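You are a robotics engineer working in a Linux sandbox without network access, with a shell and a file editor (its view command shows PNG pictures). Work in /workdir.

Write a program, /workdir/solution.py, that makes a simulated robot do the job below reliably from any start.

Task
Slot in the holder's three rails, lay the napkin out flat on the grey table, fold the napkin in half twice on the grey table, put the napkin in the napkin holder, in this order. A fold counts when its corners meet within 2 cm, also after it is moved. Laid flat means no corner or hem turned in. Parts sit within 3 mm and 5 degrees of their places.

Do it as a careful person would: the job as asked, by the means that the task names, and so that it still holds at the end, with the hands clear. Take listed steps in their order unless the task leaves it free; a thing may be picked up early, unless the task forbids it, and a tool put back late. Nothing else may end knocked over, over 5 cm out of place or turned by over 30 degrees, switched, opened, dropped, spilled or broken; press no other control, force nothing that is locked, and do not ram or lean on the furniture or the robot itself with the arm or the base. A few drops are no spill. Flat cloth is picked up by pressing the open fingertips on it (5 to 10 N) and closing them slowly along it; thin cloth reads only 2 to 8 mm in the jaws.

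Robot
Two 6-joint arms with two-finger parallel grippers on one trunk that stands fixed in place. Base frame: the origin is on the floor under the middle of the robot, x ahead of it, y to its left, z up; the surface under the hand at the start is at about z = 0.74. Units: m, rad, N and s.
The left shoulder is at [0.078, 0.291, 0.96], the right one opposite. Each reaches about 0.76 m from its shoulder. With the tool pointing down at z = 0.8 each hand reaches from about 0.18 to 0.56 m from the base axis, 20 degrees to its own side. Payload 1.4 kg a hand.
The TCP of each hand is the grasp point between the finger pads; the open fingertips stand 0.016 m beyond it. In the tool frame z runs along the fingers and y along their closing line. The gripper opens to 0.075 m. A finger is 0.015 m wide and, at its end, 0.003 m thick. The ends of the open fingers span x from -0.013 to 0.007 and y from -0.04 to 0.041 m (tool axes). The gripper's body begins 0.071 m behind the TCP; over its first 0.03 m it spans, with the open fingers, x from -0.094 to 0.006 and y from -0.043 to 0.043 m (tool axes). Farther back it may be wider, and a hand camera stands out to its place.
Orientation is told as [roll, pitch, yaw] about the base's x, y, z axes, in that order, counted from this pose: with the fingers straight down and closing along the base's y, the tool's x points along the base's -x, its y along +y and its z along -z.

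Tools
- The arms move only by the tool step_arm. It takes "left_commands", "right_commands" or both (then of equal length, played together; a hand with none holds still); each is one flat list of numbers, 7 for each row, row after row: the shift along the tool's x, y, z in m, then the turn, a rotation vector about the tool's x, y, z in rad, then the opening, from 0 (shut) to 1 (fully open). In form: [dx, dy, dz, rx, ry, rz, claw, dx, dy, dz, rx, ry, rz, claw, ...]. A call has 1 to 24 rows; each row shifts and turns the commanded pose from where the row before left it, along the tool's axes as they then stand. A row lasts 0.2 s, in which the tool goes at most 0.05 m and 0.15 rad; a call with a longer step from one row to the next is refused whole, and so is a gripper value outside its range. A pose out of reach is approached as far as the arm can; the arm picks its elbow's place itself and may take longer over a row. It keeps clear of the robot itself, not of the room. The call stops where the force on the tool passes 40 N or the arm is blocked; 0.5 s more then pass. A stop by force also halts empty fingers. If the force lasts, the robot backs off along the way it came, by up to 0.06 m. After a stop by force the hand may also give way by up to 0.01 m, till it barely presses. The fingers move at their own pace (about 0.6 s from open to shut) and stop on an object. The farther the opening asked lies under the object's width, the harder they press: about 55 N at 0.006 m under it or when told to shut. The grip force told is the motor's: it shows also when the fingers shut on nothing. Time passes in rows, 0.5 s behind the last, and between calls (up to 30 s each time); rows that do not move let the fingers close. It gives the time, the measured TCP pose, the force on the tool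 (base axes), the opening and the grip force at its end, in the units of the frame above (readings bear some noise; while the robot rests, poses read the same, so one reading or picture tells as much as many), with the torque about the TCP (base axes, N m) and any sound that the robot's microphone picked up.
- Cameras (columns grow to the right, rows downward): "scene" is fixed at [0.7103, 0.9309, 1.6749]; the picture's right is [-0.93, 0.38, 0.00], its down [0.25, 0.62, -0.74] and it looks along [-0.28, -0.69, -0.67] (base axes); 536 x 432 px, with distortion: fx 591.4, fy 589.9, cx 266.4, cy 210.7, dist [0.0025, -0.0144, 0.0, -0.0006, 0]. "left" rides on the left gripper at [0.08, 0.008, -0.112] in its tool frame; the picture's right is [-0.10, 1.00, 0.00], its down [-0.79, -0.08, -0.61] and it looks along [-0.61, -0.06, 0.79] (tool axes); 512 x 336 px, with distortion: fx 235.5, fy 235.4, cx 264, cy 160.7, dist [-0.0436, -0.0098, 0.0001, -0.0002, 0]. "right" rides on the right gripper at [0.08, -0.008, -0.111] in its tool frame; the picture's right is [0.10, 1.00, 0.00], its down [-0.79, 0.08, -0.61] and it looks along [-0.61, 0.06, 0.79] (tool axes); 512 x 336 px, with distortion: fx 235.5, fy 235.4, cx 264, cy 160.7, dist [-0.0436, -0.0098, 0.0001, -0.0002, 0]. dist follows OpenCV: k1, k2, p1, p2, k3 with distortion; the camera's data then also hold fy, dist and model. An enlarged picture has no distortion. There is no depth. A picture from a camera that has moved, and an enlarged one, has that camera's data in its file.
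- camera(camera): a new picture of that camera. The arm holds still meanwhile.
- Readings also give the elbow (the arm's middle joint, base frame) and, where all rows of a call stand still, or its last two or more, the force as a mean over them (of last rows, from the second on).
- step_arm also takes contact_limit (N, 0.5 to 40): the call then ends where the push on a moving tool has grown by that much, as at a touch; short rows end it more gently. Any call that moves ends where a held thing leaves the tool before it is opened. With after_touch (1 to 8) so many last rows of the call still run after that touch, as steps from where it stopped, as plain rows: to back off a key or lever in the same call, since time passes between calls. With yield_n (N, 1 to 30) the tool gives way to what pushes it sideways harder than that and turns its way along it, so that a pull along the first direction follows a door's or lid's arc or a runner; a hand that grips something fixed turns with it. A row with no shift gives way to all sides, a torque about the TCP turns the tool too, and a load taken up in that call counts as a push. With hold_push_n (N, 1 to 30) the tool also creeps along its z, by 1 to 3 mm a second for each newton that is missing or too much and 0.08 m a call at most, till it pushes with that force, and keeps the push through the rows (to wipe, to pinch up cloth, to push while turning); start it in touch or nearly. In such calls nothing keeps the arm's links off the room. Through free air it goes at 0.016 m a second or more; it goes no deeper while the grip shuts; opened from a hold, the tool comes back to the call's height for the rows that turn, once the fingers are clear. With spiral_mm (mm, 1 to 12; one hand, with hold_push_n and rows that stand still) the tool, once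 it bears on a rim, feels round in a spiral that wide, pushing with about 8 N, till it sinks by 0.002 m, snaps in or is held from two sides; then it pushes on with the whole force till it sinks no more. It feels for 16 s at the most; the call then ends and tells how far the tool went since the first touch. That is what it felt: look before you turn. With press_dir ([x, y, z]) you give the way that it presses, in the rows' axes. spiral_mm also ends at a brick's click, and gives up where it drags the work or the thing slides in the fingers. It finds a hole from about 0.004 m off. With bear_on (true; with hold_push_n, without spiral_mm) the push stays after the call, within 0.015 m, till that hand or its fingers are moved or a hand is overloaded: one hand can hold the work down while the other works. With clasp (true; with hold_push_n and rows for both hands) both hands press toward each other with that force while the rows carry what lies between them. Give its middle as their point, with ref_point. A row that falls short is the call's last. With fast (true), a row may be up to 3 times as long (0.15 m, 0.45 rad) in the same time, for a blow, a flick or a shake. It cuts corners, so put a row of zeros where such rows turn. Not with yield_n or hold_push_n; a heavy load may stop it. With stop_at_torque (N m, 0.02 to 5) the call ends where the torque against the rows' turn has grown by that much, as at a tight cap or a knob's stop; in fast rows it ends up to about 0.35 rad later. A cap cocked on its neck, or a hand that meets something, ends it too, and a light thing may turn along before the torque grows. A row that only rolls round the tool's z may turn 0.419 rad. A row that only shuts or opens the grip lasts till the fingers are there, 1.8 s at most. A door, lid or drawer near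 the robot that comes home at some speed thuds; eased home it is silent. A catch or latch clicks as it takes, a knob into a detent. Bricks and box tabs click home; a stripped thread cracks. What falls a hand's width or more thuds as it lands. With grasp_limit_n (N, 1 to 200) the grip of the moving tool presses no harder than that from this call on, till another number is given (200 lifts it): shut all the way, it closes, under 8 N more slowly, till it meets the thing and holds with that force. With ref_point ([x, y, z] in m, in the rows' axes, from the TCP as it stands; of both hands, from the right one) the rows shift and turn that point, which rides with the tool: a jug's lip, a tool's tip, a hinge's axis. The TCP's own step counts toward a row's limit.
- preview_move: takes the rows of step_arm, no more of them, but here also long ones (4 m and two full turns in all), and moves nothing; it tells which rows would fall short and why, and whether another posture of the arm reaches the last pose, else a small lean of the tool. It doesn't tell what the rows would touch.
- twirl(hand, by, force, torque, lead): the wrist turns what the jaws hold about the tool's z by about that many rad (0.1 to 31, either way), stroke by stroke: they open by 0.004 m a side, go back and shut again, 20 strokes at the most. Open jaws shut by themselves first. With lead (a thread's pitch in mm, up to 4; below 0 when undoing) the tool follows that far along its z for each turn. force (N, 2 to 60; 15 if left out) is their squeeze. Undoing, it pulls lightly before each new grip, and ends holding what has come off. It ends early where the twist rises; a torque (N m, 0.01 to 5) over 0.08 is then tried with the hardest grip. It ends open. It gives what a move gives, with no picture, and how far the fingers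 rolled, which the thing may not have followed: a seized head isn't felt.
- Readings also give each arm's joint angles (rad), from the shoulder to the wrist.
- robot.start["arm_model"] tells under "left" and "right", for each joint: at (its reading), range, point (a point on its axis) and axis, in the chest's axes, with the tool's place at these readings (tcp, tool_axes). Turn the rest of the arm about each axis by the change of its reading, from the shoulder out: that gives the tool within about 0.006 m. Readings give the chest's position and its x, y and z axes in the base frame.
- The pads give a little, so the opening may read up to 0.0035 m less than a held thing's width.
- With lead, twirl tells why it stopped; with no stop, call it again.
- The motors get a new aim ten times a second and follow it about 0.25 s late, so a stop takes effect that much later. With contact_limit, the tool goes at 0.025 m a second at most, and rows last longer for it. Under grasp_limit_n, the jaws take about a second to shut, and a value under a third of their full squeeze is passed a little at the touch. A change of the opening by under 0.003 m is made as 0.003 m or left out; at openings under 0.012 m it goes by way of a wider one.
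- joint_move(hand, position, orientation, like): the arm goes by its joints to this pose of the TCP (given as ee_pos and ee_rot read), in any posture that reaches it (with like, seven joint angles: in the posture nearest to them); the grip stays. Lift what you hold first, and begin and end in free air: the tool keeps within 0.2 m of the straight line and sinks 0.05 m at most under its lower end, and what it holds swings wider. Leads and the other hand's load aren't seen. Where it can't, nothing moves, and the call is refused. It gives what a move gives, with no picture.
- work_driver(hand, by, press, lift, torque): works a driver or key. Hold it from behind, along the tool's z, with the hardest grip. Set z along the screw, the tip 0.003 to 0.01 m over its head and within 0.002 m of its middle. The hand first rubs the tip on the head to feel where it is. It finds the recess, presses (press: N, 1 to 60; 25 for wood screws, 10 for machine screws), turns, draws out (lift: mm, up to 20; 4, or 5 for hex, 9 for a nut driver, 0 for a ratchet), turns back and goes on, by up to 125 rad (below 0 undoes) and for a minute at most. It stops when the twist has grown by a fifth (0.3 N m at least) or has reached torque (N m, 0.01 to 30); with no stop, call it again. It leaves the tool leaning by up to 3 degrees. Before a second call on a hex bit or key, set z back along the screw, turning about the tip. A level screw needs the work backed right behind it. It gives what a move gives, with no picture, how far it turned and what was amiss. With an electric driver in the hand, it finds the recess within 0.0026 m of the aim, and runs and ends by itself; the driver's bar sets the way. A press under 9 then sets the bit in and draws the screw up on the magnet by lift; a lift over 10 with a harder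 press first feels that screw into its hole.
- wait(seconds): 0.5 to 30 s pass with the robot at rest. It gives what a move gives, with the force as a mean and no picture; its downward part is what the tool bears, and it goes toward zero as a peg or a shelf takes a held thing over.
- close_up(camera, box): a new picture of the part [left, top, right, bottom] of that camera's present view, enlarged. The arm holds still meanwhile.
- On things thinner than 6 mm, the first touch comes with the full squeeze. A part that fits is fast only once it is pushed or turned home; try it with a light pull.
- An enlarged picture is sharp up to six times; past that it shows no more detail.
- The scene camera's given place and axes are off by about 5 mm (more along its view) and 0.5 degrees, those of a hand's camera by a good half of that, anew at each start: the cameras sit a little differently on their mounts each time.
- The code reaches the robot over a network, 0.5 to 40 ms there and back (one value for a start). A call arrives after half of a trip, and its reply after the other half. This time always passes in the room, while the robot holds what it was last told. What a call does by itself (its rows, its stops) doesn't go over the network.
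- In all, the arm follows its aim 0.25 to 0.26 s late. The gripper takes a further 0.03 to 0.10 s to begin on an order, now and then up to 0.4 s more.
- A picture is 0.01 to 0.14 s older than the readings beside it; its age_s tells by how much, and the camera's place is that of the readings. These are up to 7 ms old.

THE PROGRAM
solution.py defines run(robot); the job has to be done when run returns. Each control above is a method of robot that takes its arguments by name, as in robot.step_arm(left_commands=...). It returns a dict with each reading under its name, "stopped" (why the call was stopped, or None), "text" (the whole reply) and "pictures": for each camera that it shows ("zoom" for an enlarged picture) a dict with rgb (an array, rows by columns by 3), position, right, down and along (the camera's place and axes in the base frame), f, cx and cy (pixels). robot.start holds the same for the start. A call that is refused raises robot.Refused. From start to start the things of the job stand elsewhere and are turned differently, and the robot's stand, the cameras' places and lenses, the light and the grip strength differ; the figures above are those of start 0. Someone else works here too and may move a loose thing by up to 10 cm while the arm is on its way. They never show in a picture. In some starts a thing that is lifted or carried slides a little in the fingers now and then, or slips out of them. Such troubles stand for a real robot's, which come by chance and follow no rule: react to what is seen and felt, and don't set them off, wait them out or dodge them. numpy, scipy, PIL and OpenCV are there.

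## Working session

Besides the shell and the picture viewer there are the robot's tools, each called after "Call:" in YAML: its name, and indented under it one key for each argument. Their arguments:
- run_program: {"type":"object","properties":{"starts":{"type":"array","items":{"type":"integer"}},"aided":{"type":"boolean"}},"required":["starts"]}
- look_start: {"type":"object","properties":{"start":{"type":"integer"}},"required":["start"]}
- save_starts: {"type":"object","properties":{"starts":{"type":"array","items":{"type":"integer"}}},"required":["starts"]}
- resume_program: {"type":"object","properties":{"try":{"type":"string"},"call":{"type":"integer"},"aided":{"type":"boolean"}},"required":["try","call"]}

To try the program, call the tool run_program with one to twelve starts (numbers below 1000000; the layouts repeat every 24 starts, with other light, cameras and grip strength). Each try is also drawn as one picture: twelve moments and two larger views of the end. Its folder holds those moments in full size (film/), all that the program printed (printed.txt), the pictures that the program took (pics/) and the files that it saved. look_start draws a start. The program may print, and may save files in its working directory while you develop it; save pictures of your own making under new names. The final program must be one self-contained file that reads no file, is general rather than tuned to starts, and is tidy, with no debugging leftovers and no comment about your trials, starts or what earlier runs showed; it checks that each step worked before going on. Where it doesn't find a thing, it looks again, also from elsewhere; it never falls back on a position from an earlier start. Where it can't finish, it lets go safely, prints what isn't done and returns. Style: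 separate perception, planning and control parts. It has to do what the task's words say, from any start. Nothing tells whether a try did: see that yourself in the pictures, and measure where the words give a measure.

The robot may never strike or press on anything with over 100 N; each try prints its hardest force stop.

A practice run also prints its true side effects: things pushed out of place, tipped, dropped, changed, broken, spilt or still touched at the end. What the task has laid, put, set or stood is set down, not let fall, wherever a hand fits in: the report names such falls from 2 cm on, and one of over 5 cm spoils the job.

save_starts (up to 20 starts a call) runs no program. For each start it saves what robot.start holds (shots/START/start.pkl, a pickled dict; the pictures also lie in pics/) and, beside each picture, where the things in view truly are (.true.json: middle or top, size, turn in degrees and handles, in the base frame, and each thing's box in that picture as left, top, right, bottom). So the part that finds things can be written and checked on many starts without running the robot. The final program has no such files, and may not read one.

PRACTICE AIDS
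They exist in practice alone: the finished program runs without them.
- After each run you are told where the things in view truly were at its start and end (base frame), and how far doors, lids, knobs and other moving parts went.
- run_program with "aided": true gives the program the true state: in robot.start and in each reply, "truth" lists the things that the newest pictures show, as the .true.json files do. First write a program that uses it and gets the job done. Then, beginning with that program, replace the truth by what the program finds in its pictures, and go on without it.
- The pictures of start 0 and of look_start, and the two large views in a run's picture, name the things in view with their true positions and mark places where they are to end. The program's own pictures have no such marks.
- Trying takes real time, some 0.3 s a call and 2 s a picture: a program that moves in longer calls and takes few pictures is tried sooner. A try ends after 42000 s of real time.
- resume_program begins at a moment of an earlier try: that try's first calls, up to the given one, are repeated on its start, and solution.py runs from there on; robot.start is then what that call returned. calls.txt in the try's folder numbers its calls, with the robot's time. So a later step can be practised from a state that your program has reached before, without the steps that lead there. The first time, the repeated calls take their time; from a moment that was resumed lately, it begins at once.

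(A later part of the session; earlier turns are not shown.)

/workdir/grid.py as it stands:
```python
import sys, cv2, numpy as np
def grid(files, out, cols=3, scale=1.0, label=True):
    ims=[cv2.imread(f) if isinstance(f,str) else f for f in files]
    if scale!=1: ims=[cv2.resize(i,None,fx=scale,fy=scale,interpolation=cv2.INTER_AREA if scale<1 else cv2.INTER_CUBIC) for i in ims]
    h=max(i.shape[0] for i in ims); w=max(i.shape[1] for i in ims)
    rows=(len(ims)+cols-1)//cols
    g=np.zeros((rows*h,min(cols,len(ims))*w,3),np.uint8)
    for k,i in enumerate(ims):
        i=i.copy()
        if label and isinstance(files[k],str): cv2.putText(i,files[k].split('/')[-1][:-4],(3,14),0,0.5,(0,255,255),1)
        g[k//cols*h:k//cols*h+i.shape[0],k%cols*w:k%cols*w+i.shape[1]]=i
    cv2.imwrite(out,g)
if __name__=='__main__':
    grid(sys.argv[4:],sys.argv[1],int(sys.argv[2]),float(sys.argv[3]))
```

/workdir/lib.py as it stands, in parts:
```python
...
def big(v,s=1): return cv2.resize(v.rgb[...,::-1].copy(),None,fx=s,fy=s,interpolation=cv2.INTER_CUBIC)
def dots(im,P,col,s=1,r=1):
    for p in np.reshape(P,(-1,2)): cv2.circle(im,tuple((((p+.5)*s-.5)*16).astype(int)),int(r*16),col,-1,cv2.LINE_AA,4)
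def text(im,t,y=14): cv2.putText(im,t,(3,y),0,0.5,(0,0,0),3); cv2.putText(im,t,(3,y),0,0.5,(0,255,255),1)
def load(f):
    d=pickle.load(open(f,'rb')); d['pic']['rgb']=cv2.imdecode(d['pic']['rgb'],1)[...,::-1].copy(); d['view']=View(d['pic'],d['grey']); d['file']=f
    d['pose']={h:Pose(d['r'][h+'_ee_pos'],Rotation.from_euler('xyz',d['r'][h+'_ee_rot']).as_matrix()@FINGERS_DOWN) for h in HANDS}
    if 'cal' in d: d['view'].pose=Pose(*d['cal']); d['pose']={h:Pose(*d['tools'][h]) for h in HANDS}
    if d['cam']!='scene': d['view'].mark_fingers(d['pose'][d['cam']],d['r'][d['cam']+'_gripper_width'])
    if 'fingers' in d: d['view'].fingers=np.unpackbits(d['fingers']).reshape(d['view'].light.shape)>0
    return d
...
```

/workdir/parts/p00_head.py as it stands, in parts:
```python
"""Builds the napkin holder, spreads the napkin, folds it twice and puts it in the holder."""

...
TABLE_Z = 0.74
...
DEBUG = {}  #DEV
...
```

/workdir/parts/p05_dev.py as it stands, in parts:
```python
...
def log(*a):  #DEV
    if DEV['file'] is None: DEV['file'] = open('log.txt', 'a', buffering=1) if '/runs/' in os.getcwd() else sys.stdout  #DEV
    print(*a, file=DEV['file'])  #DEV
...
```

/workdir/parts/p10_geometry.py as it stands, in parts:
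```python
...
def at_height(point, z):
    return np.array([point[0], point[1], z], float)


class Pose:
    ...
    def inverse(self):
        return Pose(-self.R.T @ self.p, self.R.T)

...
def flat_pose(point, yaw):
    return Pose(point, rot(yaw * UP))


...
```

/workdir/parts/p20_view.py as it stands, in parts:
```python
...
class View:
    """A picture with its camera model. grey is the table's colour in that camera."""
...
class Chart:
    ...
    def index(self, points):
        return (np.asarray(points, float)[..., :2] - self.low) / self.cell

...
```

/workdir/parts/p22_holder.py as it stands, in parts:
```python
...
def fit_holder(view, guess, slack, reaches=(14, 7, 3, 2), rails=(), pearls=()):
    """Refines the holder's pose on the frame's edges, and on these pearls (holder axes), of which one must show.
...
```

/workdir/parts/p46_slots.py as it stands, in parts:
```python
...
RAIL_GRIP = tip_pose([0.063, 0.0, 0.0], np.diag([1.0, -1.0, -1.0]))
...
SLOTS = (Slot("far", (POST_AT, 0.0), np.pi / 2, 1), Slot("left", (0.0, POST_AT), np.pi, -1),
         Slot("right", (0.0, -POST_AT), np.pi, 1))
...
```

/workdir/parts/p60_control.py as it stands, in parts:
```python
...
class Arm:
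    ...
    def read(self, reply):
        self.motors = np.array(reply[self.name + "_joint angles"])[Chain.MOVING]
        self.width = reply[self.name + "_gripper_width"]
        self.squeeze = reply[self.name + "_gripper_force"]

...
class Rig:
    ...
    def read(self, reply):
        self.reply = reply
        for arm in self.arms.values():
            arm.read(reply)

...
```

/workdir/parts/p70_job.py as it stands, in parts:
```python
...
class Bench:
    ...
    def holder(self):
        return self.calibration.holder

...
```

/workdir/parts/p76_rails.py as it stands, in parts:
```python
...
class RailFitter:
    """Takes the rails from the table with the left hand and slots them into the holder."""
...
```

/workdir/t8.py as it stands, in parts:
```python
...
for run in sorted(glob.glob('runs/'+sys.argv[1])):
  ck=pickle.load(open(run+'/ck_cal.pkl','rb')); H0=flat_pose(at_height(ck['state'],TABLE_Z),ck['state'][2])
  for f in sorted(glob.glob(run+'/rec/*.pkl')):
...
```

```bash
cd /workdir && cat parts/p72* parts/p74*
```

```text
# =============================================================================
# The job: handling cloth
# =============================================================================

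def tilted(pose, angle):
    """The pose with one finger lowered and the other raised."""
    return pose.turned(angle * unit(np.cross(pose.R[:, 1], UP)), pose @ FINGERTIP)


class ClothHands:
    """Pinches, lifts and lays the napkin."""

    PRESS = 8.0
    HOLDS = 0.0006

    def __init__(self, bench):
        self.bench, self.rig = bench, bench.rig

    def holding(self):
        return [arm for arm in self.bench.arms if arm.opening == 0 and arm.width > self.HOLDS]

    def touch_down(self, poses):
        """Lowers the fingertips from just over the table onto it. Gives the poses at the height where they stand."""
        for depth in (0.006, 0.014):
            down = {arm: Way(pose.shifted(-depth * UP)) for arm, pose in poses.items()
                    if depth < 0.01 or arm.miss[2] > -0.003}
            if down and not self.rig.move(down, speed=0.006, free=False):
                break
        for arm in poses:
            arm.stay()
        return {arm: tip_pose(arm.tip, pose.R) for arm, pose in poses.items()}

    def pinch(self, poses, opening, on_table=(), within=np.inf, sweep=(0.0, 0.0, 0.0)):
        """Presses the open fingertips on the cloth, rocks them till both bear, and shuts them while the hands shift by sweep.

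        Gives the arms that hold none."""
        rig = self.rig
        if not rig.move({arm: Way(pose.shifted(0.015 * UP), opening) for arm, pose in poses.items()}, speed=0.025, settle=0.002):
            self.withdraw(poses)
            return list(poses)
        standing = self.touch_down(poses)
        slips = {arm: at_height(standing[arm].p - pose.p, 0.0) for arm, pose in poses.items()}
        log('  slips', {a.name: (s @ poses[a].R[:, 1] * 1000).round(1) for a, s in slips.items()})  #DEV
        if any(abs(slips[arm] @ pose.R[:, 1]) > within for arm, pose in poses.items()):
            rig.move({arm: Way(arm.goal.shifted(0.012 * UP)) for arm in poses}, speed=0.012)
            rig.move({arm: Way(pose.shifted(0.015 * UP - slips[arm])) for arm, pose in poses.items()}, speed=0.025, settle=0.002)
            standing = self.touch_down({arm: pose.shifted(-slips[arm]) for arm, pose in poses.items()})
            log('  slips', {a.name: ((standing[a].p - p.p) @ p.R[:, 1] * 1000).round(1) for a, p in poses.items()})  #DEV
        rig.move(*[{arm: Way(tilted(pose, 0.01 * part), push=-self.PRESS * UP) for arm, pose in standing.items()}
                   for part in (1.0, 1.1, -1.0, -1.1, 0.0, 0.1)], speed=0.05, free=False)
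        for arm in poses:
            log('  pressed', arm.name, ((arm.tip - poses[arm] @ FINGERTIP) * 1000).round(1), 'tilt %.1f' % np.degrees(arm.pose.R[2, 1]))  #DEV
            if arm in on_table:
                self.bench.calibration.add_touch(arm, TABLE_Z + 0.001)
            arm.stay()
            arm.lead[:3] = 0.0
        ends = {arm: arm.goal.shifted(sweep) for arm in poses}
        for press in self.PRESS * np.array([0.9, 0.4, 0.1, -0.1]):
            done = rig.move({arm: Way(end, 0.0, -press * UP) for arm, end in ends.items()},
                            *[{arm: Way(push=-(press - less) * UP) for arm in poses} for less in (0.4, 0.8)],
                            speed=0.009, free=False)
            if done and all(arm.squeeze > 30 or arm.width < self.HOLDS for arm in poses):
                break
        rig.move({arm: Way(arm.goal.shifted(0.012 * UP)) for arm in poses}, speed=0.012)
        peep(rig, 'shut', poses)  #DEV
        log('  widths', {a.name: a.width for a in poses}, opening)  #DEV
        return [arm for arm in poses if arm not in self.holding()]

    def unpinch(self, arms, opening):
        """Undoes a pinch: the fingertips press the cloth flat again as they open."""
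        self.rig.move({arm: Way(arm.goal.shifted(-0.012 * UP), push=-4.0 * UP) for arm in arms},
                      {arm: Way(opening=opening, push=-4.2 * UP) for arm in arms}, speed=0.009, free=False)
        self.withdraw(arms)

    def withdraw(self, arms):
        for arm in arms:
            arm.stay()
        self.rig.move({arm: Way(arm.goal.shifted(0.015 * UP)) for arm in arms},
                      {arm: Way(backed_off(arm.goal.shifted(0.04 * UP), 0.04)) for arm in arms}, speed=0.025)

    def let_go(self, arms, opening=0.04):
        self.rig.move({arm: Way(arm.goal.shifted(0.001 * UP), opening) for arm in arms},
                      *[{arm: Way(arm.goal.shifted(rise * UP)) for arm in arms} for rise in (0.002, 0.004)], speed=0.025)
        self.withdraw(arms)

    def draw_out(self, poses, ways, opening):
        """Sets the fingertips down at these leaning poses and opens them, while each leading finger draws the cloth along its way."""
        standing, legs = self.touch_down(poses), []
        for part in np.linspace(0.0, 1.0, 7):
            width = min(2 * part, 1.0) * opening
            legs.append({arm: Way(pose.shifted(part * ways[arm] - width / 2 * pose.R[:, 1] * np.sign(pose.R[:, 1] @ ways[arm])),
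                                  width if part else None, -4.0 * UP) for arm, pose in standing.items()})
        self.rig.move(*legs, speed=0.012, free=False)
        peep(self.rig, 'smoothed', poses)  #DEV
        self.withdraw(poses)

    @staticmethod
    def abreast(yaws, middle, across, span, tilt=0.0):
        """The leg that holds the hands so far apart about a middle; across points to the left hand.

        tilt leans the fingers away from the robot."""
        lean = np.clip(4 * (0.28 - span), 0.0, 0.6)
        return {arm: Way(tip_pose(middle + arm.side * span / 2 * across, rot(-tilt * across) @ carry_pose(middle, yaw, lean).R))
                for arm, yaw in yaws.items()}

    def stretch(self, yaws, middle, across, span, most):
        """Draws the hands apart till the cloth between them is taut. Gives that span."""
        left, right = self.rig.left, self.rig.right
        reached = (left.tip - right.tip) @ across
        while span < most and len(self.holding()) == 2:
            span, before = min(span + 0.015, most), reached
            self.rig.move(self.abreast(yaws, middle, across, span), speed=0.015, free=False)
            reached = (left.tip - right.tip) @ across
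            log(f'  stretch {span:.3f} reached {reached:.3f}', left.width, right.width)  #DEV
            if reached < span - 0.014 or reached < min(span - 0.006, before + 0.008):
                return reached - 0.004
        return span


class Spreader:
    """Lays the napkin out flat: takes two corners, lets it hang from them and draws it down on the table."""

    HANG, NEAR = 0.33, 0.27
    ACROSS = direction(np.pi / 2)

    def __init__(self, bench):
        self.bench, self.rig, self.hands = bench, bench.rig, ClothHands(bench)

    def lay_flat(self):
        """Gives the napkin as a sheet, once it lies flat."""
        bench, middle, shun, finished = self.bench, self.place(self.NEAR + NAPKIN_SIDE / 2, 0.0), [], False
        for _ in range(DEV.get('rounds', 16)):
            DEV['round'] = _  #DEV
            sheet = bench.check_sheet(middle, SPREAD)
            if sheet is not None:
                checkpoint(bench, f'flat_{DEV["calls"]}')  #DEV
                return sheet
            DEV['tag'] = f'survey{_}'  #DEV
            napkin = bench.survey(middle)
            checkpoint(bench, f'round_{DEV["calls"]}')  #DEV
            if napkin is None or not napkin.found:
                raise Halt("the napkin was not found")
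            shun, finished = self.try_once(napkin, shun, not finished)
        raise Halt("the napkin is not laid out flat")

    def place(self, x, height, width=NAPKIN_SIDE):
        """The middle of a hem that lies across the table, beside the holder."""
        return np.array([x, self.bench.holder.p[1] - BASE_HALF - 0.035 - max(width, NAPKIN_SIDE) / 2, TABLE_Z + height])

    def aim(self, grips):
        """Hovers over the grips and finds their tips again from close by. Tells whether the cloth is still there."""
        self.bench.travel({grip.arm: backed_off(grip.pose) for grip in grips}, JAW_TRAVEL)
        DEV['tag'] = 'hover'  #DEV
        for grip in grips:
            sight = Sight(self.rig.look(grip.arm.name))
            region = np.linalg.norm(TABLE_CHART.points(TABLE_Z) - grip.point, axis=-1) < 0.06
            near = [corner for corner in sight.corners(region)
                    if norm(corner.point - grip.corner.point) < 0.04 and corner.inward @ grip.corner.inward > 0.6]
            corner = min(near, key=lambda c: c.flaw + 50 * norm(c.point - grip.corner.point), default=None)
            if corner is not None and corner.flaw < 3.5:
                log('  re-aim', grip.arm.name, ((corner.point - grip.corner.point) * 1000).round(), f'{grip.corner.flaw:.1f} -> {corner.flaw:.1f}')  #DEV
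                corner.flaw = min(corner.flaw, grip.corner.flaw)
                grip.corner = corner
            if not grip.place(sight.cloth | ~sight.known & region, self.bench.holder):
                return False
        return True

    def take(self, grips):
        """Pinches the cloth at the grips. Gives those that hold it."""
        empty = grips
        for tilt in (0.0, 0.02, -0.02):
            if not empty or not self.aim(empty):
                break
            arms = self.hands.pinch({grip.arm: tilted(grip.pose, tilt) for grip in empty}, empty[0].opening,
                                    [grip.arm for grip in empty if grip.corner.flaw < 1.8])
            empty = [grip for grip in empty if grip.arm in arms]
        return [grip for grip in grips if grip not in empty]

    def tow(self, arm):
        """Lets the napkin hang from one hand and lays it down across the table. Gives where that hand lets go."""
        first, last = self.place(0.42, self.HANG) + 0.1 * self.ACROSS, self.place(0.42, 0.015) - 0.2 * self.ACROSS
        if arm is self.rig.left:
            first[1], last[1] = max(last[1], -0.22), first[1] + 0.03
        yaw = np.clip(tool_yaw(arm.goal), *np.sort([-1.6 * arm.side, 0.6 * arm.side]))
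        self.rig.go(arm, arm.goal.shifted(max(0.0, TABLE_Z + 0.1 - arm.tip[2]) * UP))
        self.bench.rest([self.rig.other(arm)])
        self.bench.travel({arm: carry_pose(first, yaw)})
        self.rig.go(arm, carry_pose(last, yaw), speed=0.03)
        self.hands.let_go([arm])
        return [last]

    def hang(self, grips, top):
        """Lifts both grips till the hem hangs across at top, and draws it taut. Gives the hands' yaws and span."""
        rig, hands = self.rig, self.hands
        begin = {grip.arm: tool_yaw(grip.pose) for grip in grips}
        yaws = {grip.arm: begin[grip.arm] + wrap(-grip.arm.side * np.pi / 2 - heading(grip.hem)) for grip in grips}
        line, middle = rig.left.tip - rig.right.tip, at_height((rig.left.tip + rig.right.tip) / 2, TABLE_Z + 0.12)
        span = min(norm(line) - 0.005, 0.33)
        rig.move({arm: Way(arm.goal.shifted(0.08 * UP)) for arm in yaws},
                 *[hands.abreast({arm: begin[arm] + part * (yaws[arm] - begin[arm]) for arm in yaws}, middle + part * (top - middle),
                                 direction(heading(line) + part * wrap(np.pi / 2 - heading(line))), span + part * max(0.0, 0.18 - span))
                   for part in (0.25, 0.5, 0.75, 1.0)], speed=0.03)
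        most = 0.283 if hold_near_hem(grips) else 0.4
        span = hands.stretch(yaws, top, self.ACROSS, max(span, 0.18), most)
        zoom(rig, 'z-hang', top - 0.15 * UP, 0.2); log(f'HANG span {span:.3f} yaws {np.round(list(yaws.values()), 2)}')  #DEV
        return yaws, span

    def draw_down(self, yaws, span, stations):
        """Takes both hands through stations of x, height and tilt. Tells whether they still hold the napkin."""
        if len(self.hands.holding()) == 2:
            self.rig.move(*[self.hands.abreast(yaws, self.place(x, height, span + 0.025), self.ACROSS, span, tilt)
                            for x, height, tilt in stations], speed=0.025, free=False)
        return len(self.hands.holding()) == 2

    def lay_away(self, grips):
        """Lays the napkin with its free hem near the robot. Gives where the hands let go, or None if one lost it."""
        yaws, span = self.hang(grips, self.place(self.NEAR, self.HANG))
        if not self.draw_down(yaws, span, np.linspace([self.NEAR, self.HANG, 0.0], [self.NEAR + 0.3, 0.015, 0.3], 6)[1:]):
            return None
        ends = [arm.tip for arm in yaws]
        self.hands.let_go(list(yaws))
        return ends

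    def lay_toward(self, grips):
        """Lays the napkin with the held hem near the robot, and draws the pleat out. Gives [], or None if a hand lost it."""
        far, low, length = self.NEAR + 0.36, self.NEAR + 0.105, 0.11
        yaws, span = self.hang(grips, self.place(far, 0.3))
        if DEV.get('variant') == 0: stages = [[*np.linspace([far, 0.27, 0.5], [low, 0.035, 0.25], 6)], [(low + 0.022, 0.012, 0.25)]]  #DEV
        elif DEV.get('variant') == 1: stages = [[*np.linspace([far, 0.27, 0.5], [low + 0.09, 0.1, 0.2], 4), (low, 0.045, -0.6), (low - 0.02, 0.032, -0.6)], [(low - 0.008, 0.008, -0.6)], [(low - 0.012, 0.007, 0.2)]]; length = 0.08  #DEV
        else: stages = [[*np.linspace([far, 0.27, 0.5], [low + 0.09, 0.1, 0.2], 4), (low, 0.045, -0.3), (low - 0.02, 0.032, -0.3)], [(low - 0.005, 0.008, -0.3)], [(low - 0.005, 0.007, 0.08)]]; length = 0.085  #DEV
        for k, stations in enumerate(stages):  #DEV
            if not self.draw_down(yaws, span, stations): return None  #DEV
            zoom(self.rig, f'z-land{k}', self.place(low, 0.02), 0.17); peep(self.rig, f'land{k}', yaws)  #DEV
        self.hands.draw_out({arm: tip_pose(at_height(arm.goal @ FINGERTIP, TABLE_Z + 0.002), arm.goal.R) for arm in yaws},
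                            {arm: np.array([-length, 0.005 * arm.side, 0.0]) for arm in yaws}, 0.05)
        return []

    def try_once(self, napkin, shun, may_finish):
        """Takes the napkin up and lays it down again. Gives the tips to shun next, and whether it was meant to lie flat now."""
        rig, holder = self.rig, self.bench.holder
        grips = choose_grips(napkin, rig.left, rig.right, holder, shun) or choose_tow(napkin, self.bench.arms, holder, shun)
        if not grips:
            raise Halt("the napkin lies out of reach")
        finish = may_finish and hold_near_hem(grips)
        log('GRIPS', [(g.corner.point[:2].round(3).tolist(), round(g.corner.flaw, 1), round(float(g.cost), 2)) for g in grips], 'finish' if finish else 'away')  #DEV
        DEV['peep'] = finish and 'judge' in DEV  #DEV
        for grip in grips:
            grip.tab = 0.014 * finish
        held = self.take(grips)
        ends = (self.lay_toward if finish else self.lay_away)(held) if len(held) == 2 else None
        if ends is not None:
            return [(end, 1.5) for end in ends], finish
        if self.hands.holding():
            log('TOW')  #DEV
            return [(end, 0.0) for end in self.tow(self.hands.holding()[0])], False
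        log('TAKE failed')  #DEV
        return shun + [(grip.corner.point, 2.0) for grip in grips], False
```

```bash
cd /workdir && cat parts/p78* parts/p90* ; cat lib.py; cat sheet.py
```

```text
class Folder:
    """Folds the napkin in half: pinches up its middle line, lifts that, and lays both halves down behind it."""

    TILT = 0.6
    HALF = NAPKIN_SIDE / 2 - 0.001

    def __init__(self, bench):
        self.bench, self.rig, self.hands = bench, bench.rig, ClothHands(bench)

    def look_over(self, arm, sheet, yaw, z):
        """The sheet, which stands so high, as this arm's camera sees it from above. None if it is not there."""
        pose = view_pose(arm, sheet.frame.p - (sheet.half[1] - 0.08) * direction(yaw), yaw, 0.3, 0.25)
        if pose is None:
            return sheet
        self.bench.travel({arm: pose}, JAW_TRAVEL)
        DEV['tag'] = 'over'  #DEV
        points = sheet.outline_in(Sight(self.rig.look(arm.name), z))
        seen = sheet.fitted(points) if len(points) > 150 else None
        if seen: log('  over', arm.name, len(points), ((sheet.frame.inverse() @ seen.frame).p * 1000).round(1), round(seen.frame.yaw - sheet.frame.yaw, 3), (seen.half * 2000).round())  #DEV
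        return seen if seen is not None and norm(seen.frame.p - sheet.frame.p) < 0.04 else None

    def find_middle(self, arm, sheet, pose):
        """Where the middle line ends on this arm's side: it looks at both corners, with the hand standing as in pose.

        The sheet's x runs across the middle line. Gives None if it sees neither corner."""
        side, found = np.sign((sheet.frame.inverse() @ pose.p)[1]), []
        seen = self.look_over(arm, sheet, tool_yaw(pose), TABLE_Z + (0.001 if sheet.half[1] > 0.12 else 0.008))
        if seen is None or sheet.half[1] < 0.12:
            return seen and seen.at(0, side)
        for end in (-1, 1):
            hovers = (arm.chain.solve(pose.shifted(end * run * sheet.frame.R[:, 0] + 0.06 * UP))[0] for run in (0.13, 0.1, 0.07))
            hover = next((arm.chain.forward(q) for q in hovers if arm.chain.off_stand(q) > 0.02), None)
            if hover is not None:
                self.bench.travel({arm: hover}, JAW_TRAVEL)
                DEV['tag'] = 'corner'  #DEV
                points = seen.outline_in(Sight(self.rig.look(arm.name)))
                points = points[np.linalg.norm(points - seen.at(end, side), axis=1) < 0.1]
                if len(points) > 70:
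                    found.append(seen.fitted(points, 1e-4).at(end, side) - end * self.HALF * seen.frame.R[:, 0])
                log('  corner', arm.name, end, len(points), ((found[-1] - sheet.at(0, side)) @ sheet.frame.R * 1000).round(1) if found else '')  #DEV
        return np.mean(found, axis=0) if found else None

    def lay(self, arms, crease, bite, over=0.025):
        """Lifts the pinched line till the hems hang clear by over, and draws it down to the pose crease, whose x points at the hems.

        bite is how far the cloth reaches up between the fingers."""
        rig, free = self.rig, self.HALF - bite
        across = heading(arms[0].tip - arms[1].tip) + np.pi / 2 if len(arms) == 2 else heading(arms[0].pose.R[:, 1])
        line = flat_pose(np.mean([arm.tip for arm in arms], axis=0), crease.yaw + wrap(across - crease.yaw, np.pi))
        holds = {arm: line.inverse() @ arm.pose for arm in arms}

        def station(back, height, tilt):
            return crease @ Pose([bite + back, 0.0, height], rot([0.0, -tilt * self.TILT, 0.0]))

        def legs(frames):
            return [{arm: Way(frame @ hold) for arm, hold in holds.items()} for frame in frames]

        high, top = line.shifted((free + over + 0.005) * UP), station(free + 0.045, free + 0.015, 0.6)
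        rig.move(*legs([high] + [high.toward(top.shifted(over * UP), part) for part in (0.25, 0.5, 0.75, 1.0)]), speed=0.02)
        zoom(rig, 'z-lifted', top.p - 0.04 * UP); log('  widths', [a.width for a in arms])  #DEV
        rig.move(*legs([top, station(free - 0.025, free - 0.025, 0.6), station(0.012, 0.025, 1.0), station(-0.003, 0.012, 1.0)]),
                 speed=0.015, settle=0.003)
        zoom(rig, 'z-laid', crease @ [0.08, 0, 0]); log('  widths', [a.width for a in arms])  #DEV
        rig.move({arm: Way(opening=0.018) for arm in arms},
                 *legs([station(-0.007, 0.012, 1.0), station(-bite - 0.01, 0.022, 1.0), station(-bite - 0.01, 0.08, 0.4)]), speed=0.012)

    def fold(self, sheet, crease, insets, opening, least):
        """Folds the sheet across its x, so that the crease lies at this pose. Jaws that hold all its layers read least or more.

        Tells whether it got hold of the sheet."""
        rig, holder = self.rig, self.bench.holder
        ends = sorted((sheet.at(0, side) for side in (-1, 1)), key=lambda end: end[0] - end[1])
        insets = dict(zip((rig.left, rig.right), (inset * unit(sheet.frame.p - end) for inset, end in zip(insets, ends))))
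        poses = plan_line({arm: end + inset for end, (arm, inset) in zip(ends, insets.items())}, holder)
        if poses is None:
            log('FOLD no plan')  #DEV
            return False
        for arm, pose in poses.items():
            self.bench.rest([rig.other(arm)])
            middle = self.find_middle(arm, sheet, pose)
            if middle is None:
                log('FOLD no middle')  #DEV
                return False
            poses[arm] = tip_pose(middle + insets[arm], pose.R)
        log('FOLD', {a.name: (p @ FINGERTIP).round(3).tolist() + [round(tool_yaw(p), 2), round(float(np.arccos(-p.R[2, 2])), 2)] for a, p in poses.items()})  #DEV
        self.bench.travel({arm: backed_off(pose) for arm, pose in poses.items()}, opening)
        for _ in range(3):
            self.hands.pinch(poses, opening, within=0.0025)
            if all(arm.width >= least for arm in poses):
                zoom(rig, 'z-pinched', sheet.frame.p)  #DEV
                self.lay(list(poses), crease, opening / 2)
                return True
            self.hands.unpinch(poses, opening)
            zoom(rig, 'z-unpinched', sheet.frame.p)  #DEV
        return False

    def fold_twice(self, sheet):
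        """Gives the quarter, with its x pointing from the last crease to the hems. None if a fold did not come out right."""
        bench, holder = self.bench, self.bench.holder
        half = flat_pose([0.425, min(holder.p[1] - 0.33, -0.12), TABLE_Z], -0.45)
        if not self.fold(sheet, half @ Pose([-self.HALF / 2, 0.0, 0.0]), (0.018, 0.018), 0.056, ClothHands.HOLDS):
            return None
        sheet = bench.check_sheet(half.p, HALVED)
        checkpoint(bench, f'fold1_{DEV["calls"]}'); fold_truth('FOLD1')  #DEV
        crease = flat_pose([0.34, min(holder.p[1] - 0.27, -0.05), TABLE_Z], 0.0)
        if sheet is None or not self.fold(sheet, crease, (0.02, 0.04), 0.074, 0.0021):
            return None
        sheet = bench.check_sheet(crease @ [self.HALF / 2, 0.0, 0.0], QUARTERED)
        checkpoint(bench, f'fold2_{DEV["calls"]}'); fold_truth('FOLD2')  #DEV
        return sheet

    def take_crease(self, arm, crease, bite):
        """Pins the folded napkin with one finger, bite inside the crease, and sweeps the crease up to it with the other."""
        opening, inward = bite + 0.016, crease.R[:, 0]
        pose = pinch_pose(arm, crease.p + (bite - opening / 2) * inward, crease.yaw - np.pi / 2, 0.0, self.bench.holder)[0]
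        if pose is None:
            return False
        self.bench.travel({arm: backed_off(pose)}, opening)
        return not self.hands.pinch({arm: pose}, opening, within=0.003, sweep=opening / 2 * inward)

    def put_in_holder(self, sheet):
        """Carries the quarter by its crease and lays it in the holder. Tells whether it lies there, still folded."""
        bench, arm = self.bench, self.rig.left
        bench.look_at_holder(arm)
        sheet = self.look_over(arm, sheet, sheet.frame.yaw - np.pi / 2, TABLE_Z + 0.012)
        if sheet is None or not self.take_crease(arm, flat_pose(sheet.at(-1, 0), sheet.frame.yaw), 0.048):
            return False
        zoom(self.rig, 'z-taken', sheet.frame.p)  #DEV
        self.lay([arm], bench.holder @ Pose([-0.095, 0.0, BASE_TOP]), 0.04, over=0.06)
        sheet = bench.check_sheet(bench.holder @ [0.0, 0.0, BASE_TOP], QUARTERED)
        checkpoint(bench, f'put_{DEV["calls"]}'); fold_truth('PUT')  #DEV
        return sheet is not None and np.abs(bench.holder.inverse() @ sheet.frame.p)[:2].max() < 0.03


# =============================================================================
# The job: from start to end
# =============================================================================

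def stow_napkin(bench):
    """Lays the napkin flat, folds it twice and puts it in the holder. Starts over where a step goes wrong."""
    spreader, folder = Spreader(bench), Folder(bench)
    for _ in range(4):
        quarter = folder.fold_twice(spreader.lay_flat())
        if quarter is not None and folder.put_in_holder(quarter):
            return
    raise Halt("the napkin does not lie folded in the holder")


def stand_clear(bench):
    """Lowers what a hand still holds to the table, lets go of it, and takes both hands out of the way."""
    hands = ClothHands(bench)
    for arm in hands.holding():
        bench.rig.go(arm, arm.goal.shifted((TABLE_Z + 0.01 - arm.tip[2]) * UP), speed=0.01, free=False)
        hands.let_go([arm])
    bench.rest(bench.arms)


def run(robot):
    robot = Counted(robot); DEV['limit'] = 9000; DEV['truth'] = robot.start.get('truth')  #DEV
    bench = Bench(robot)
    try:
        bench.find_holder()
        RailFitter(bench).fit_all()
        stow_napkin(bench)
    except (Halt, robot.Refused) as trouble:
        print(f"Not done: {trouble}.")
    else:
        print("Done: the rails are slotted in and the folded napkin lies in the holder.")
    stand_clear(bench)
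import glob,pickle,json,sys,time,os
src=''.join(open(f).read() for f in sorted(glob.glob('/workdir/parts/p[0-9]*.py')))
exec(compile(src,'all_parts','exec'))
from grid import grid
np.set_printoptions(precision=4, suppress=True, linewidth=170)
def big(v,s=1): return cv2.resize(v.rgb[...,::-1].copy(),None,fx=s,fy=s,interpolation=cv2.INTER_CUBIC)
def dots(im,P,col,s=1,r=1):
    for p in np.reshape(P,(-1,2)): cv2.circle(im,tuple((((p+.5)*s-.5)*16).astype(int)),int(r*16),col,-1,cv2.LINE_AA,4)
def text(im,t,y=14): cv2.putText(im,t,(3,y),0,0.5,(0,0,0),3); cv2.putText(im,t,(3,y),0,0.5,(0,255,255),1)
def load(f):
    d=pickle.load(open(f,'rb')); d['pic']['rgb']=cv2.imdecode(d['pic']['rgb'],1)[...,::-1].copy(); d['view']=View(d['pic'],d['grey']); d['file']=f
    d['pose']={h:Pose(d['r'][h+'_ee_pos'],Rotation.from_euler('xyz',d['r'][h+'_ee_rot']).as_matrix()@FINGERS_DOWN) for h in HANDS}
    if 'cal' in d: d['view'].pose=Pose(*d['cal']); d['pose']={h:Pose(*d['tools'][h]) for h in HANDS}
    if d['cam']!='scene': d['view'].mark_fingers(d['pose'][d['cam']],d['r'][d['cam']+'_gripper_width'])
    if 'fingers' in d: d['view'].fingers=np.unpackbits(d['fingers']).reshape(d['view'].light.shape)>0
    return d
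def recs(run): return [load(f) for f in sorted(glob.glob(f'/workdir/runs/{run}/rec/*.pkl'))]
def shot(k):
    return pickle.load(open(f'/workdir/shots/{k}/start.pkl','rb')), json.load(open(f'/workdir/shots/{k}/pics/000_scene.true.json'))['things']
# python3 sheet.py run cols scale [first last | cam= | tag=] : contact sheet of recorded pictures
from lib import *
runs=sorted(glob.glob('/workdir/runs/'+sys.argv[1])); cols=int(sys.argv[2]); sc=float(sys.argv[3]); sel=sys.argv[4:]
os.system('rm -f view/a.png'); ims=[]
for run in runs:
    for f in sorted(glob.glob(run+'/rec/*.pkl')):
        n=int(f[-7:-4]); d=pickle.load(open(f,'rb')); ok=True
        for s in sel:
            if s.startswith('cam='): ok&=d['cam'] in s[4:].split(',')
            elif s.startswith('tag='): ok&=any(d['tag'].startswith(t) for t in s[4:].split(','))
            elif '-' in s: a,b=s.split('-'); ok&=int(a)<=n<=int(b)
            else: ok&=n in map(int,s.split(','))
        if not ok: continue
        im=cv2.imdecode(d['pic']['rgb'],1); im=cv2.resize(im,None,fx=sc,fy=sc,interpolation=cv2.INTER_AREA if sc<1 else cv2.INTER_CUBIC)
        text(im,f"{run.split('start')[-1]}:{n} {d['cam'][0]} {d['tag']}"); ims.append(im)
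grid(ims,'view/a.png',cols); print(len(ims))
```

```bash
cd /workdir && cat > t21.py <<'EOF'
from lib import *
ims=[]
for run,ns in (('039_start58',(40,41)),('039_start25',(37,38,45,53))):
    for n in ns:
        d=load(f'runs/{run}/rec/{n:03d}.pkl'); im=big(d['view'],1.3); text(im,f'{run} {n} {d["tag"]}'); ims.append(im)
grid(ims,'view/a.png',2)
EOF
python3 t21.py; grep -n "INSPECT\|hold \|CAL" runs/039_start25/log.txt | cut -c1-220 | head -40; grep -n "INSPECT" runs/039_start58/log.txt | cut -c1-260
```

```text
49:CAL [539. 313.  25.  -2.   6.   2.   2.  20.  -7.  -1.  -2.  -4.   0.  -1.   0.  -8.  14.   2.  -2. -20.  28.   3.   0.  -2.  -1.  -3.   0.]
59:INSPECT [[nan, nan], [nan, nan], [nan, nan]] [[nan, nan], [nan, nan], [nan, nan]] seated 0 TRUE [[-253, -75, 12, 0], [-204, 56, 12, 0], [-156, 36, 12, 0]]
80:  hold [0.3 0.6 0.1] w 0.0109 holder far agree 50 [ 2.6 -4.   0.  -4.7  0.4  0.5]
87:  hold [0.3 0.6 0.2] w 0.0109 holder far agree 46 [ 2.7 -4.6  0.6 -8.   2.1  8.9]
97:  hold [-0.6  0.5  0.1] w 0.0109 holder far agree 47 [ 0.9 -3.1 -0.2 -6.   2.3  9. ]
111:INSPECT [[-0.0, -0.2], [nan, nan], [nan, nan]] [[1.9, 2.3], [nan, nan], [nan, nan]] seated 1 TRUE [[-253, -75, 12, 0], [-204, 56, 12, 0], [115, 0, 20, 0]]
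131:  hold [-0.9  0.4 -0.1] w 0.0109 holder left agree 55 [ 2.1  2.9 -0.8  2.8 -2.9 -5.1]
137:  hold [-0.6  0.6 -0.1] w 0.0109 holder left agree 38 [ 3.2  1.8 -0.2  1.2 -1.3  3.8]
145:  hold not seen w 0.0109 holder left agree 49 [ 2.8  4.  -3.1  7.4  1.5  5.4]
160:INSPECT [[-0.2, -0.2], [-0.5, -0.3], [nan, nan]] [[3.1, 3.1], [-0.0, 0.2], [nan, nan]] seated 2 TRUE [[-253, -75, 12, 0], [-1, 115, 20, 0], [115, 0, 20, 0]]
178:  hold [-0.   0.3  0. ] w 0.0109 holder right agree 9 [ -1.7  -4.3   0.4   0.9  -2.1 -15.1]
185:  hold [-0.   0.2  0.1] w 0.0109 holder right agree 0 [  0.9  -3.3   2.6   5.6  -6.2 -16.3]
205:INSPECT [[0.2, 0.0], [-0.8, -0.3], [nan, nan]] [[2.0, 2.1], [-1.0, -0.6], [nan, nan]] seated 2 TRUE [[-173, -232, 12, 0], [-1, 115, 20, 0], [115, 0, 20, 0]]
226:  hold [1.2 0.1 0. ] w 0.0109 holder right agree 0 [ -0.7  -3.9   0.9   1.7  -4.7 -22. ]
233:  hold [0.6 0.2 0.1] w 0.0109 holder right agree 8 [ -1.9  -3.3  -2.2  -2.    4.3 -18.1]
250:INSPECT [[0.0, -0.0], [-0.7, -0.6], [nan, nan]] [[3.1, 3.0], [0.3, 0.3], [nan, nan]] seated 2 TRUE [[-157, -162, 12, 0], [-1, 115, 20, 0], [115, 0, 20, 0]]
270:  hold [0.3 0.3 0.1] w 0.0109 holder right agree 11 [ -0.3  -3.4   0.7   1.5  -3.9 -21.2]
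276:  hold [0.3 0.2 0.1] w 0.0109 holder right agree 5 [  1.5  -3.8   0.8   2.5  -2.4 -20.6]
296:INSPECT [[0.5, 0.2], [-0.4, -0.2], [nan, nan]] [[5.6, 5.1], [1.9, 1.7], [nan, nan]] seated 2 TRUE [[-156, -236, 12, 0], [-1, 115, 20, 0], [115, 0, 20, 0]]
318:  hold [-2.1  0.1  0.1] w 0.0109 holder right agree 0 [-2.1 -0.7  0.   0.   0.   0. ]
325:  hold [-2.1  0.3  0.1] w 0.0109 holder right agree 0 [ -0.5  -2.1  -0.4  -0.7  -3.1 -20.8]
345:INSPECT [[0.2, 0.1], [-0.3, 0.1], [nan, nan]] [[2.4, 2.9], [-0.2, -0.1], [nan, nan]] seated 2 TRUE [[-162, -175, 12, 0], [-1, 115, 20, 0], [115, 0, 20, 0]]
373:INSPECT [[0.3, 0.2], [-0.2, -0.3], [nan, nan]] [[2.1, 2.4], [-0.2, -0.3], [nan, nan]] seated 2 TRUE [[-158, -180, 12, 0], [-1, 115, 20, 0], [115, 0, 20, 0]]
393:  hold [-0.6  0.3  0.1] w 0.0109 holder right agree 0 [-1.7 -0.7  0.   0.   0.   0. ]
400:  hold [-0.6  0.3  0.1] w 0.0109 holder right agree 0 [-1.8 -1.2  0.   0.   0.   0. ]
420:INSPECT [[0.0, 0.1], [-0.5, -0.1], [nan, nan]] [[1.9, 1.8], [-0.7, -0.5], [nan, nan]] seated 2 TRUE [[-161, -239, 12, 0], [-1, 115, 20, 0], [115, 0, 20, 0]]
443:  hold [-1.2  0.1  0. ] w 0.0109 holder right agree 0 [-2.2 -1.5  0.   0.   0.   0. ]
448:  hold [-1.5  0.2  0.1] w 0.0109 holder right agree 0 [-1.8 -2.   0.   0.   0.   0. ]
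466:INSPECT [[0.1, 0.1], [-0.4, 0.0], [nan, nan]] [[1.6, 1.1], [-0.1, -0.1], [nan, nan]] seated 2 TRUE [[-161, -174, 12, 0], [-1, 115, 20, 0], [115, 0, 20, 0]]
486:  hold [-3.   0.2  0.1] w 0.0109 holder right agree 0 [-3.3 -0.3  0.   0.   0.   0. ]
490:  hold [-3.   0.2  0.1] w 0.0109 holder right agree 9 [  0.1  -3.4  -2.1  -3.2   2.2 -17.1]
510:INSPECT [[-0.2, 0.0], [-0.7, -0.3], [nan, nan]] [[1.4, 1.9], [-1.1, -0.6], [nan, nan]] seated 2 TRUE [[-176, -234, 12, 0], [-1, 115, 20, 0], [115, 0, 20, 0]]
537:INSPECT [[-0.1, 0.1], [-0.4, -0.3], [nan, nan]] [[2.5, 2.7], [-0.2, -0.0], [nan, nan]] seated 2 TRUE [[-177, -238, 12, 0], [-1, 115, 20, 0], [115, 0, 20, 0]]
565:INSPECT [[0.6, 0.5], [-0.4, -0.1], [nan, nan]] [[2.4, 2.6], [-0.8, -0.6], [nan, nan]] seated 2 TRUE [[-175, -239, 12, 0], [-1, 115, 20, 0], [115, 0, 20, 0]]
584:  hold [-1.5  0.1  0.1] w 0.0109 holder right agree 0 [  0.7  -4.3  -0.5  -2.4  -4.5 -21.2]
589:  hold [-1.8  0.1  0. ] w 0.0109 holder right agree 10 [ -0.8  -4.2  -0.5  -1.4  -1.6 -17.5]
606:INSPECT [[0.7, 0.6], [-0.6, -0.8], [nan, nan]] [[2.2, 2.0], [-0.1, -0.1], [nan, nan]] seated 2 TRUE [[-159, -177, 12, 0], [-1, 115, 20, 0], [115, 0, 20, 0]]
626:  hold [-0.3  0.3  0. ] w 0.0109 holder right agree 10 [ -0.3  -2.9  -0.2  -1.3  -3.9 -16.5]
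632:  hold [-0.3  0.3  0.1] w 0.0109 holder right agree 0 [-2.4 -1.5 -1.8 -4.1  2.4 -3.6]
61:INSPECT [[nan, nan], [nan, nan], [nan, nan]] [[nan, nan], [nan, nan], [nan, nan]] seated 0 TRUE [[-249, -34, 12, 0], [-209, 2, 12, 0], [-169, -107, 12, 0]]
112:INSPECT [[-2.1, -1.7], [nan, nan], [nan, nan]] [[1.0, 1.2], [nan, nan], [nan, nan]] seated 1 TRUE [[-249, -34, 12, 0], [-209, 2, 12, 0], [115, 0, 20, 0]]
162:INSPECT [[-1.9, -1.5], [-0.5, 0.1], [nan, nan]] [[-1.1, -1.1], [-0.5, -0.2], [nan, nan]] seated 2 TRUE [[-249, -34, 12, 0], [-1, 116, 20, 0], [115, 0, 20, 0]]
217:INSPECT [[-2.3, -1.9], [-0.6, -1.0], [-0.5, nan]] [[-3.0, -3.6], [1.7, 1.0], [0.6, -0.7]] seated 2 TRUE [[-1, -114, 20, 0], [-2, 116, 20, 0], [115, 0, 20, 0]]
246:INSPECT [[-2.4, -1.8], [-0.8, -0.9], [-0.2, nan]] [[2.7, 3.6], [-1.4, -0.0], [-0.9, -0.2]] seated 2 TRUE [[-1, -114, 20, 0], [-2, 116, 20, 0], [115, 0, 20, 0]]
265:INSPECT [[-2.2, -1.7], [-0.8, -0.4], [-0.3, nan]] [[-1.6, -3.0], [3.5, 2.1], [0.7, -1.2]] seated 2 TRUE [[-1, -114, 20, 0], [-2, 116, 20, 0], [115, 0, 20, 0]]
284:INSPECT [[-2.1, -1.4], [-0.8, -0.5], [-0.2, nan]] [[-1.7, -2.6], [1.7, 0.8], [-0.0, -1.1]] seated 2 TRUE [[-1, -114, 20, 0], [-2, 116, 20, 0], [115, 0, 20, 0]]
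```

View /workdir/view/a.png

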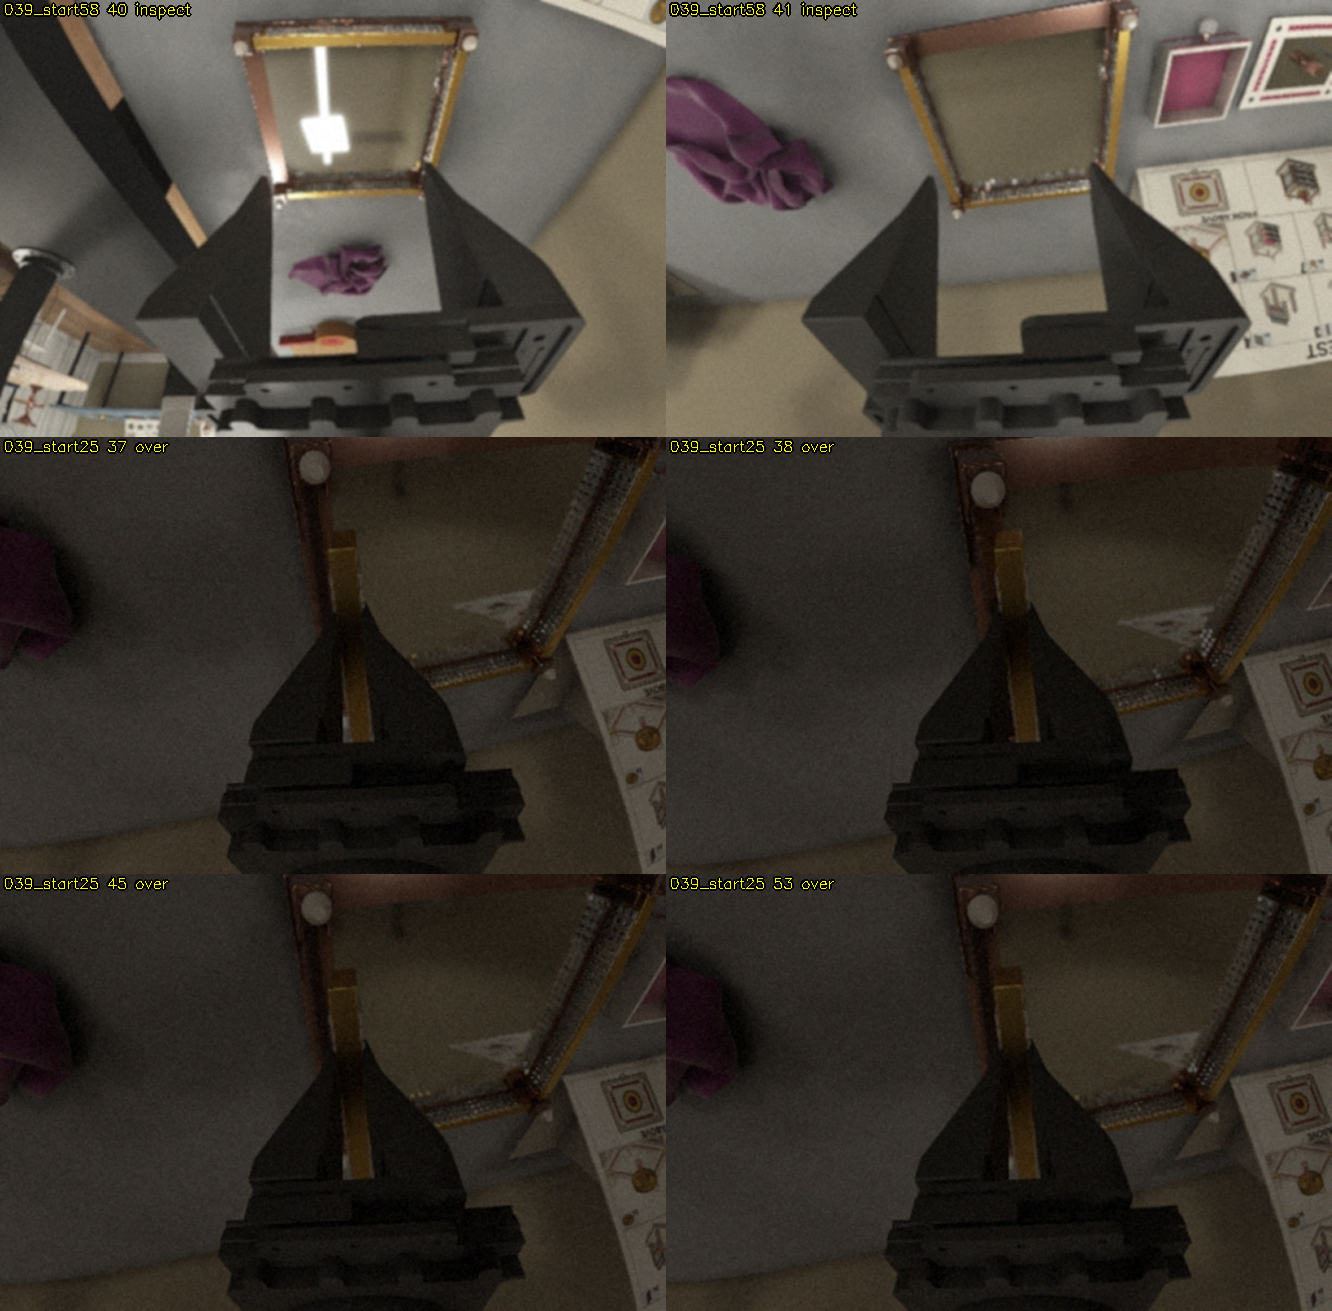

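```bash
cd /workdir && cat > t22.py <<'EOF'
from lib import *
import re
def newcopper(self):
    dim=min(np.percentile(self.light,75),0.0)
    return np.clip(self.red, -0.05, 0.3) * (self.blue < 0.1) * (self.blue > -0.4) * np.minimum(np.exp(self.light -dim + 0.7), 1)
old=View.copper
S={s.name:s for s in SLOTS}
ims=[]
for run in sorted(glob.glob('runs/039_*')):
    L=open(run+'/log.txt').read().splitlines(); out=[]
    for i,l in enumerate(L):
        m=re.match(r'  pic (\d+) left (over|wedged)',l)
        if not m or 'holder' not in L[i+1]: continue
        n=int(m[1]); name=re.search(r'holder (\w+) agree',L[i+1])[1]
        if n>60: break
        d=load(f'{run}/rec/{n:03d}.pkl'); v=d['view']; H=[t for t in d['truth'] if t['name']=='napkin holder' and 'centre' in t]
        if not H: continue
        ck=pickle.load(open(run+'/ck_cal.pkl','rb'))['state']; holder=flat_pose(at_height(ck,TABLE_Z),ck[2])
        rails=[d['pose']['left']@RAIL_GRIP.inverse()]+[holder@s.place for s in SLOTS[:[s.name for s in SLOTS].index(name)]]
        r=[]
        for c in (old,property(newcopper)):
            View.copper=c; DEBUG.pop('holder',None)
            seen,agree,_=fit_holder(v,holder,RailFitter.HOLDER_NEAR,(7,4,2),rails,[S[name].pearl]); r.append((agree,seen))
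        out.append(f"{name[0]} {r[0][0]}>{r[1][0]} ({np.percentile(v.light,75):.1f}) {1000*(r[1][1].yaw-holder.yaw):.0f}")
        if '25' in run[-2:] and n in (37,38,45,53) and 'holder' in DEBUG:
            im=cv2.convertScaleAbs(big(v,1.3),alpha=2.5); P,e,_=DEBUG['holder']; dots(im,P[np.abs(e)<.8],(0,255,0),1.3); dots(im,P[np.abs(e)>=.8],(0,0,255),1.3); ims.append(im)
    print(run[-2:],' | '.join(out))
grid(ims,'view/a.png',2)
EOF
python3 t22.py
```

```text
25 f 45>61 (-1.0) 10 | f 47>54 (-0.9) 16 | f 48>54 (-0.9) 19 | l 56>103 (-0.9) 5 | l 37>97 (-1.0) 10 | l 50>102 (-0.8) 13 | r 9>58 (-1.0) 2 | r 0>56 (-1.0) -4 | r 0>60 (-1.0) -2 | r 8>65 (-0.9) -3 | r 0>60 (-1.0) -1 | r 0>66 (-1.0) -4
30 f 75>73 (-0.1) 10 | f 63>61 (-0.1) 12 | f 52>52 (-0.1) 18 | f 73>72 (-0.2) 9 | f 56>56 (-0.1) 10 | f 53>53 (-0.1) 22 | l 120>121 (-0.0) 22 | l 120>120 (-0.1) 14 | l 102>102 (-0.0) 19 | r 69>73 (-0.2) 22 | r 41>41 (-0.3) 10 | r 25>21 (-0.2) -3
33 f 53>53 (-0.0) 3 | f 48>48 (-0.0) 1 | f 36>36 (-0.0) 5 | l 117>116 (-0.1) 3 | l 115>115 (0.0) -1 | l 100>100 (0.0) 2 | r 53>53 (-0.2) -0 | r 28>28 (-0.2) -7 | r 15>16 (-0.1) -17
40 f 84>84 (0.0) 5 | f 65>65 (-0.0) 1 | f 52>52 (0.1) 11 | l 113>113 (-0.0) 13 | l 110>110 (0.0) 8 | l 101>101 (0.0) 11 | r 73>73 (-0.0) 6 | r 75>74 (-0.2) -2 | r 60>60 (-0.1) 0
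45 f 56>56 (0.0) 7 | f 46>44 (-0.1) 2 | f 39>39 (-0.0) 9 | l 112>114 (-0.1) 4 | l 111>116 (-0.1) 5 | l 99>102 (-0.2) 7 | r 49>57 (-0.2) -5 | r 49>49 (-0.2) 0 | r 10>10 (-0.1) -13
50 f 63>63 (-0.0) 3 | f 62>62 (-0.0) 2 | f 49>49 (-0.1) 14 | l 113>113 (0.0) 6 | l 117>117 (0.0) 7 | l 104>104 (-0.1) 10 | r 71>71 (-0.1) 3 | r 43>44 (-0.1) 0 | r 15>16 (-0.0) -11
58 f 92>93 (-0.0) 10 | f 67>65 (-0.1) 12 | f 40>40 (-0.1) 17 | l 107>107 (0.0) 9 | l 115>115 (-0.0) 11 | l 108>108 (0.1) 9 | r 83>81 (-0.2) -4 | r 64>67 (-0.2) -2 | r 66>63 (-0.1) -0
62 f 81>81 (-0.0) 2 | f 60>60 (-0.0) 17 | f 52>52 (-0.1) 29 | l 111>111 (-0.0) 23 | l 108>109 (-0.0) 29 | l 96>96 (-0.0) 34
67 f 83>83 (-0.0) 10 | f 55>55 (-0.0) 8 | f 47>47 (-0.1) 16 | l 116>116 (-0.1) 9 | l 110>110 (-0.0) 8 | l 106>106 (-0.0) 10 | r 83>83 (-0.0) -0 | r 81>81 (-0.1) -3 | r 58>58 (-0.0) 0
72 f 63>63 (0.0) 6 | f 48>47 (-0.1) 11 | f 44>44 (0.0) 12 | l 113>113 (0.2) 9 | l 112>112 (0.1) 9 | l 102>102 (0.1) 12 | r 83>83 (-0.0) -2 | r 75>75 (-0.0) -3 | r 59>59 (-0.1) -1
79 f 102>101 (-0.2) 10 | f 70>70 (-0.2) 7 | f 46>47 (-0.1) 15 | l 110>110 (-0.0) 14 | l 115>116 (-0.1) 9 | l 100>101 (-0.1) 14 | r 75>79 (-0.2) 3 | r 73>79 (-0.2) 2 | r 59>61 (-0.2) 2
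92 f 64>64 (-0.1) 11 | f 53>54 (-0.1) 6 | f 45>45 (-0.0) 12 | l 117>118 (-0.0) 3 | l 115>115 (-0.1) 2 | l 106>106 (0.0) 5 | r 73>79 (-0.2) -6 | r 36>37 (-0.1) -6 | r 26>24 (-0.2) -11
```

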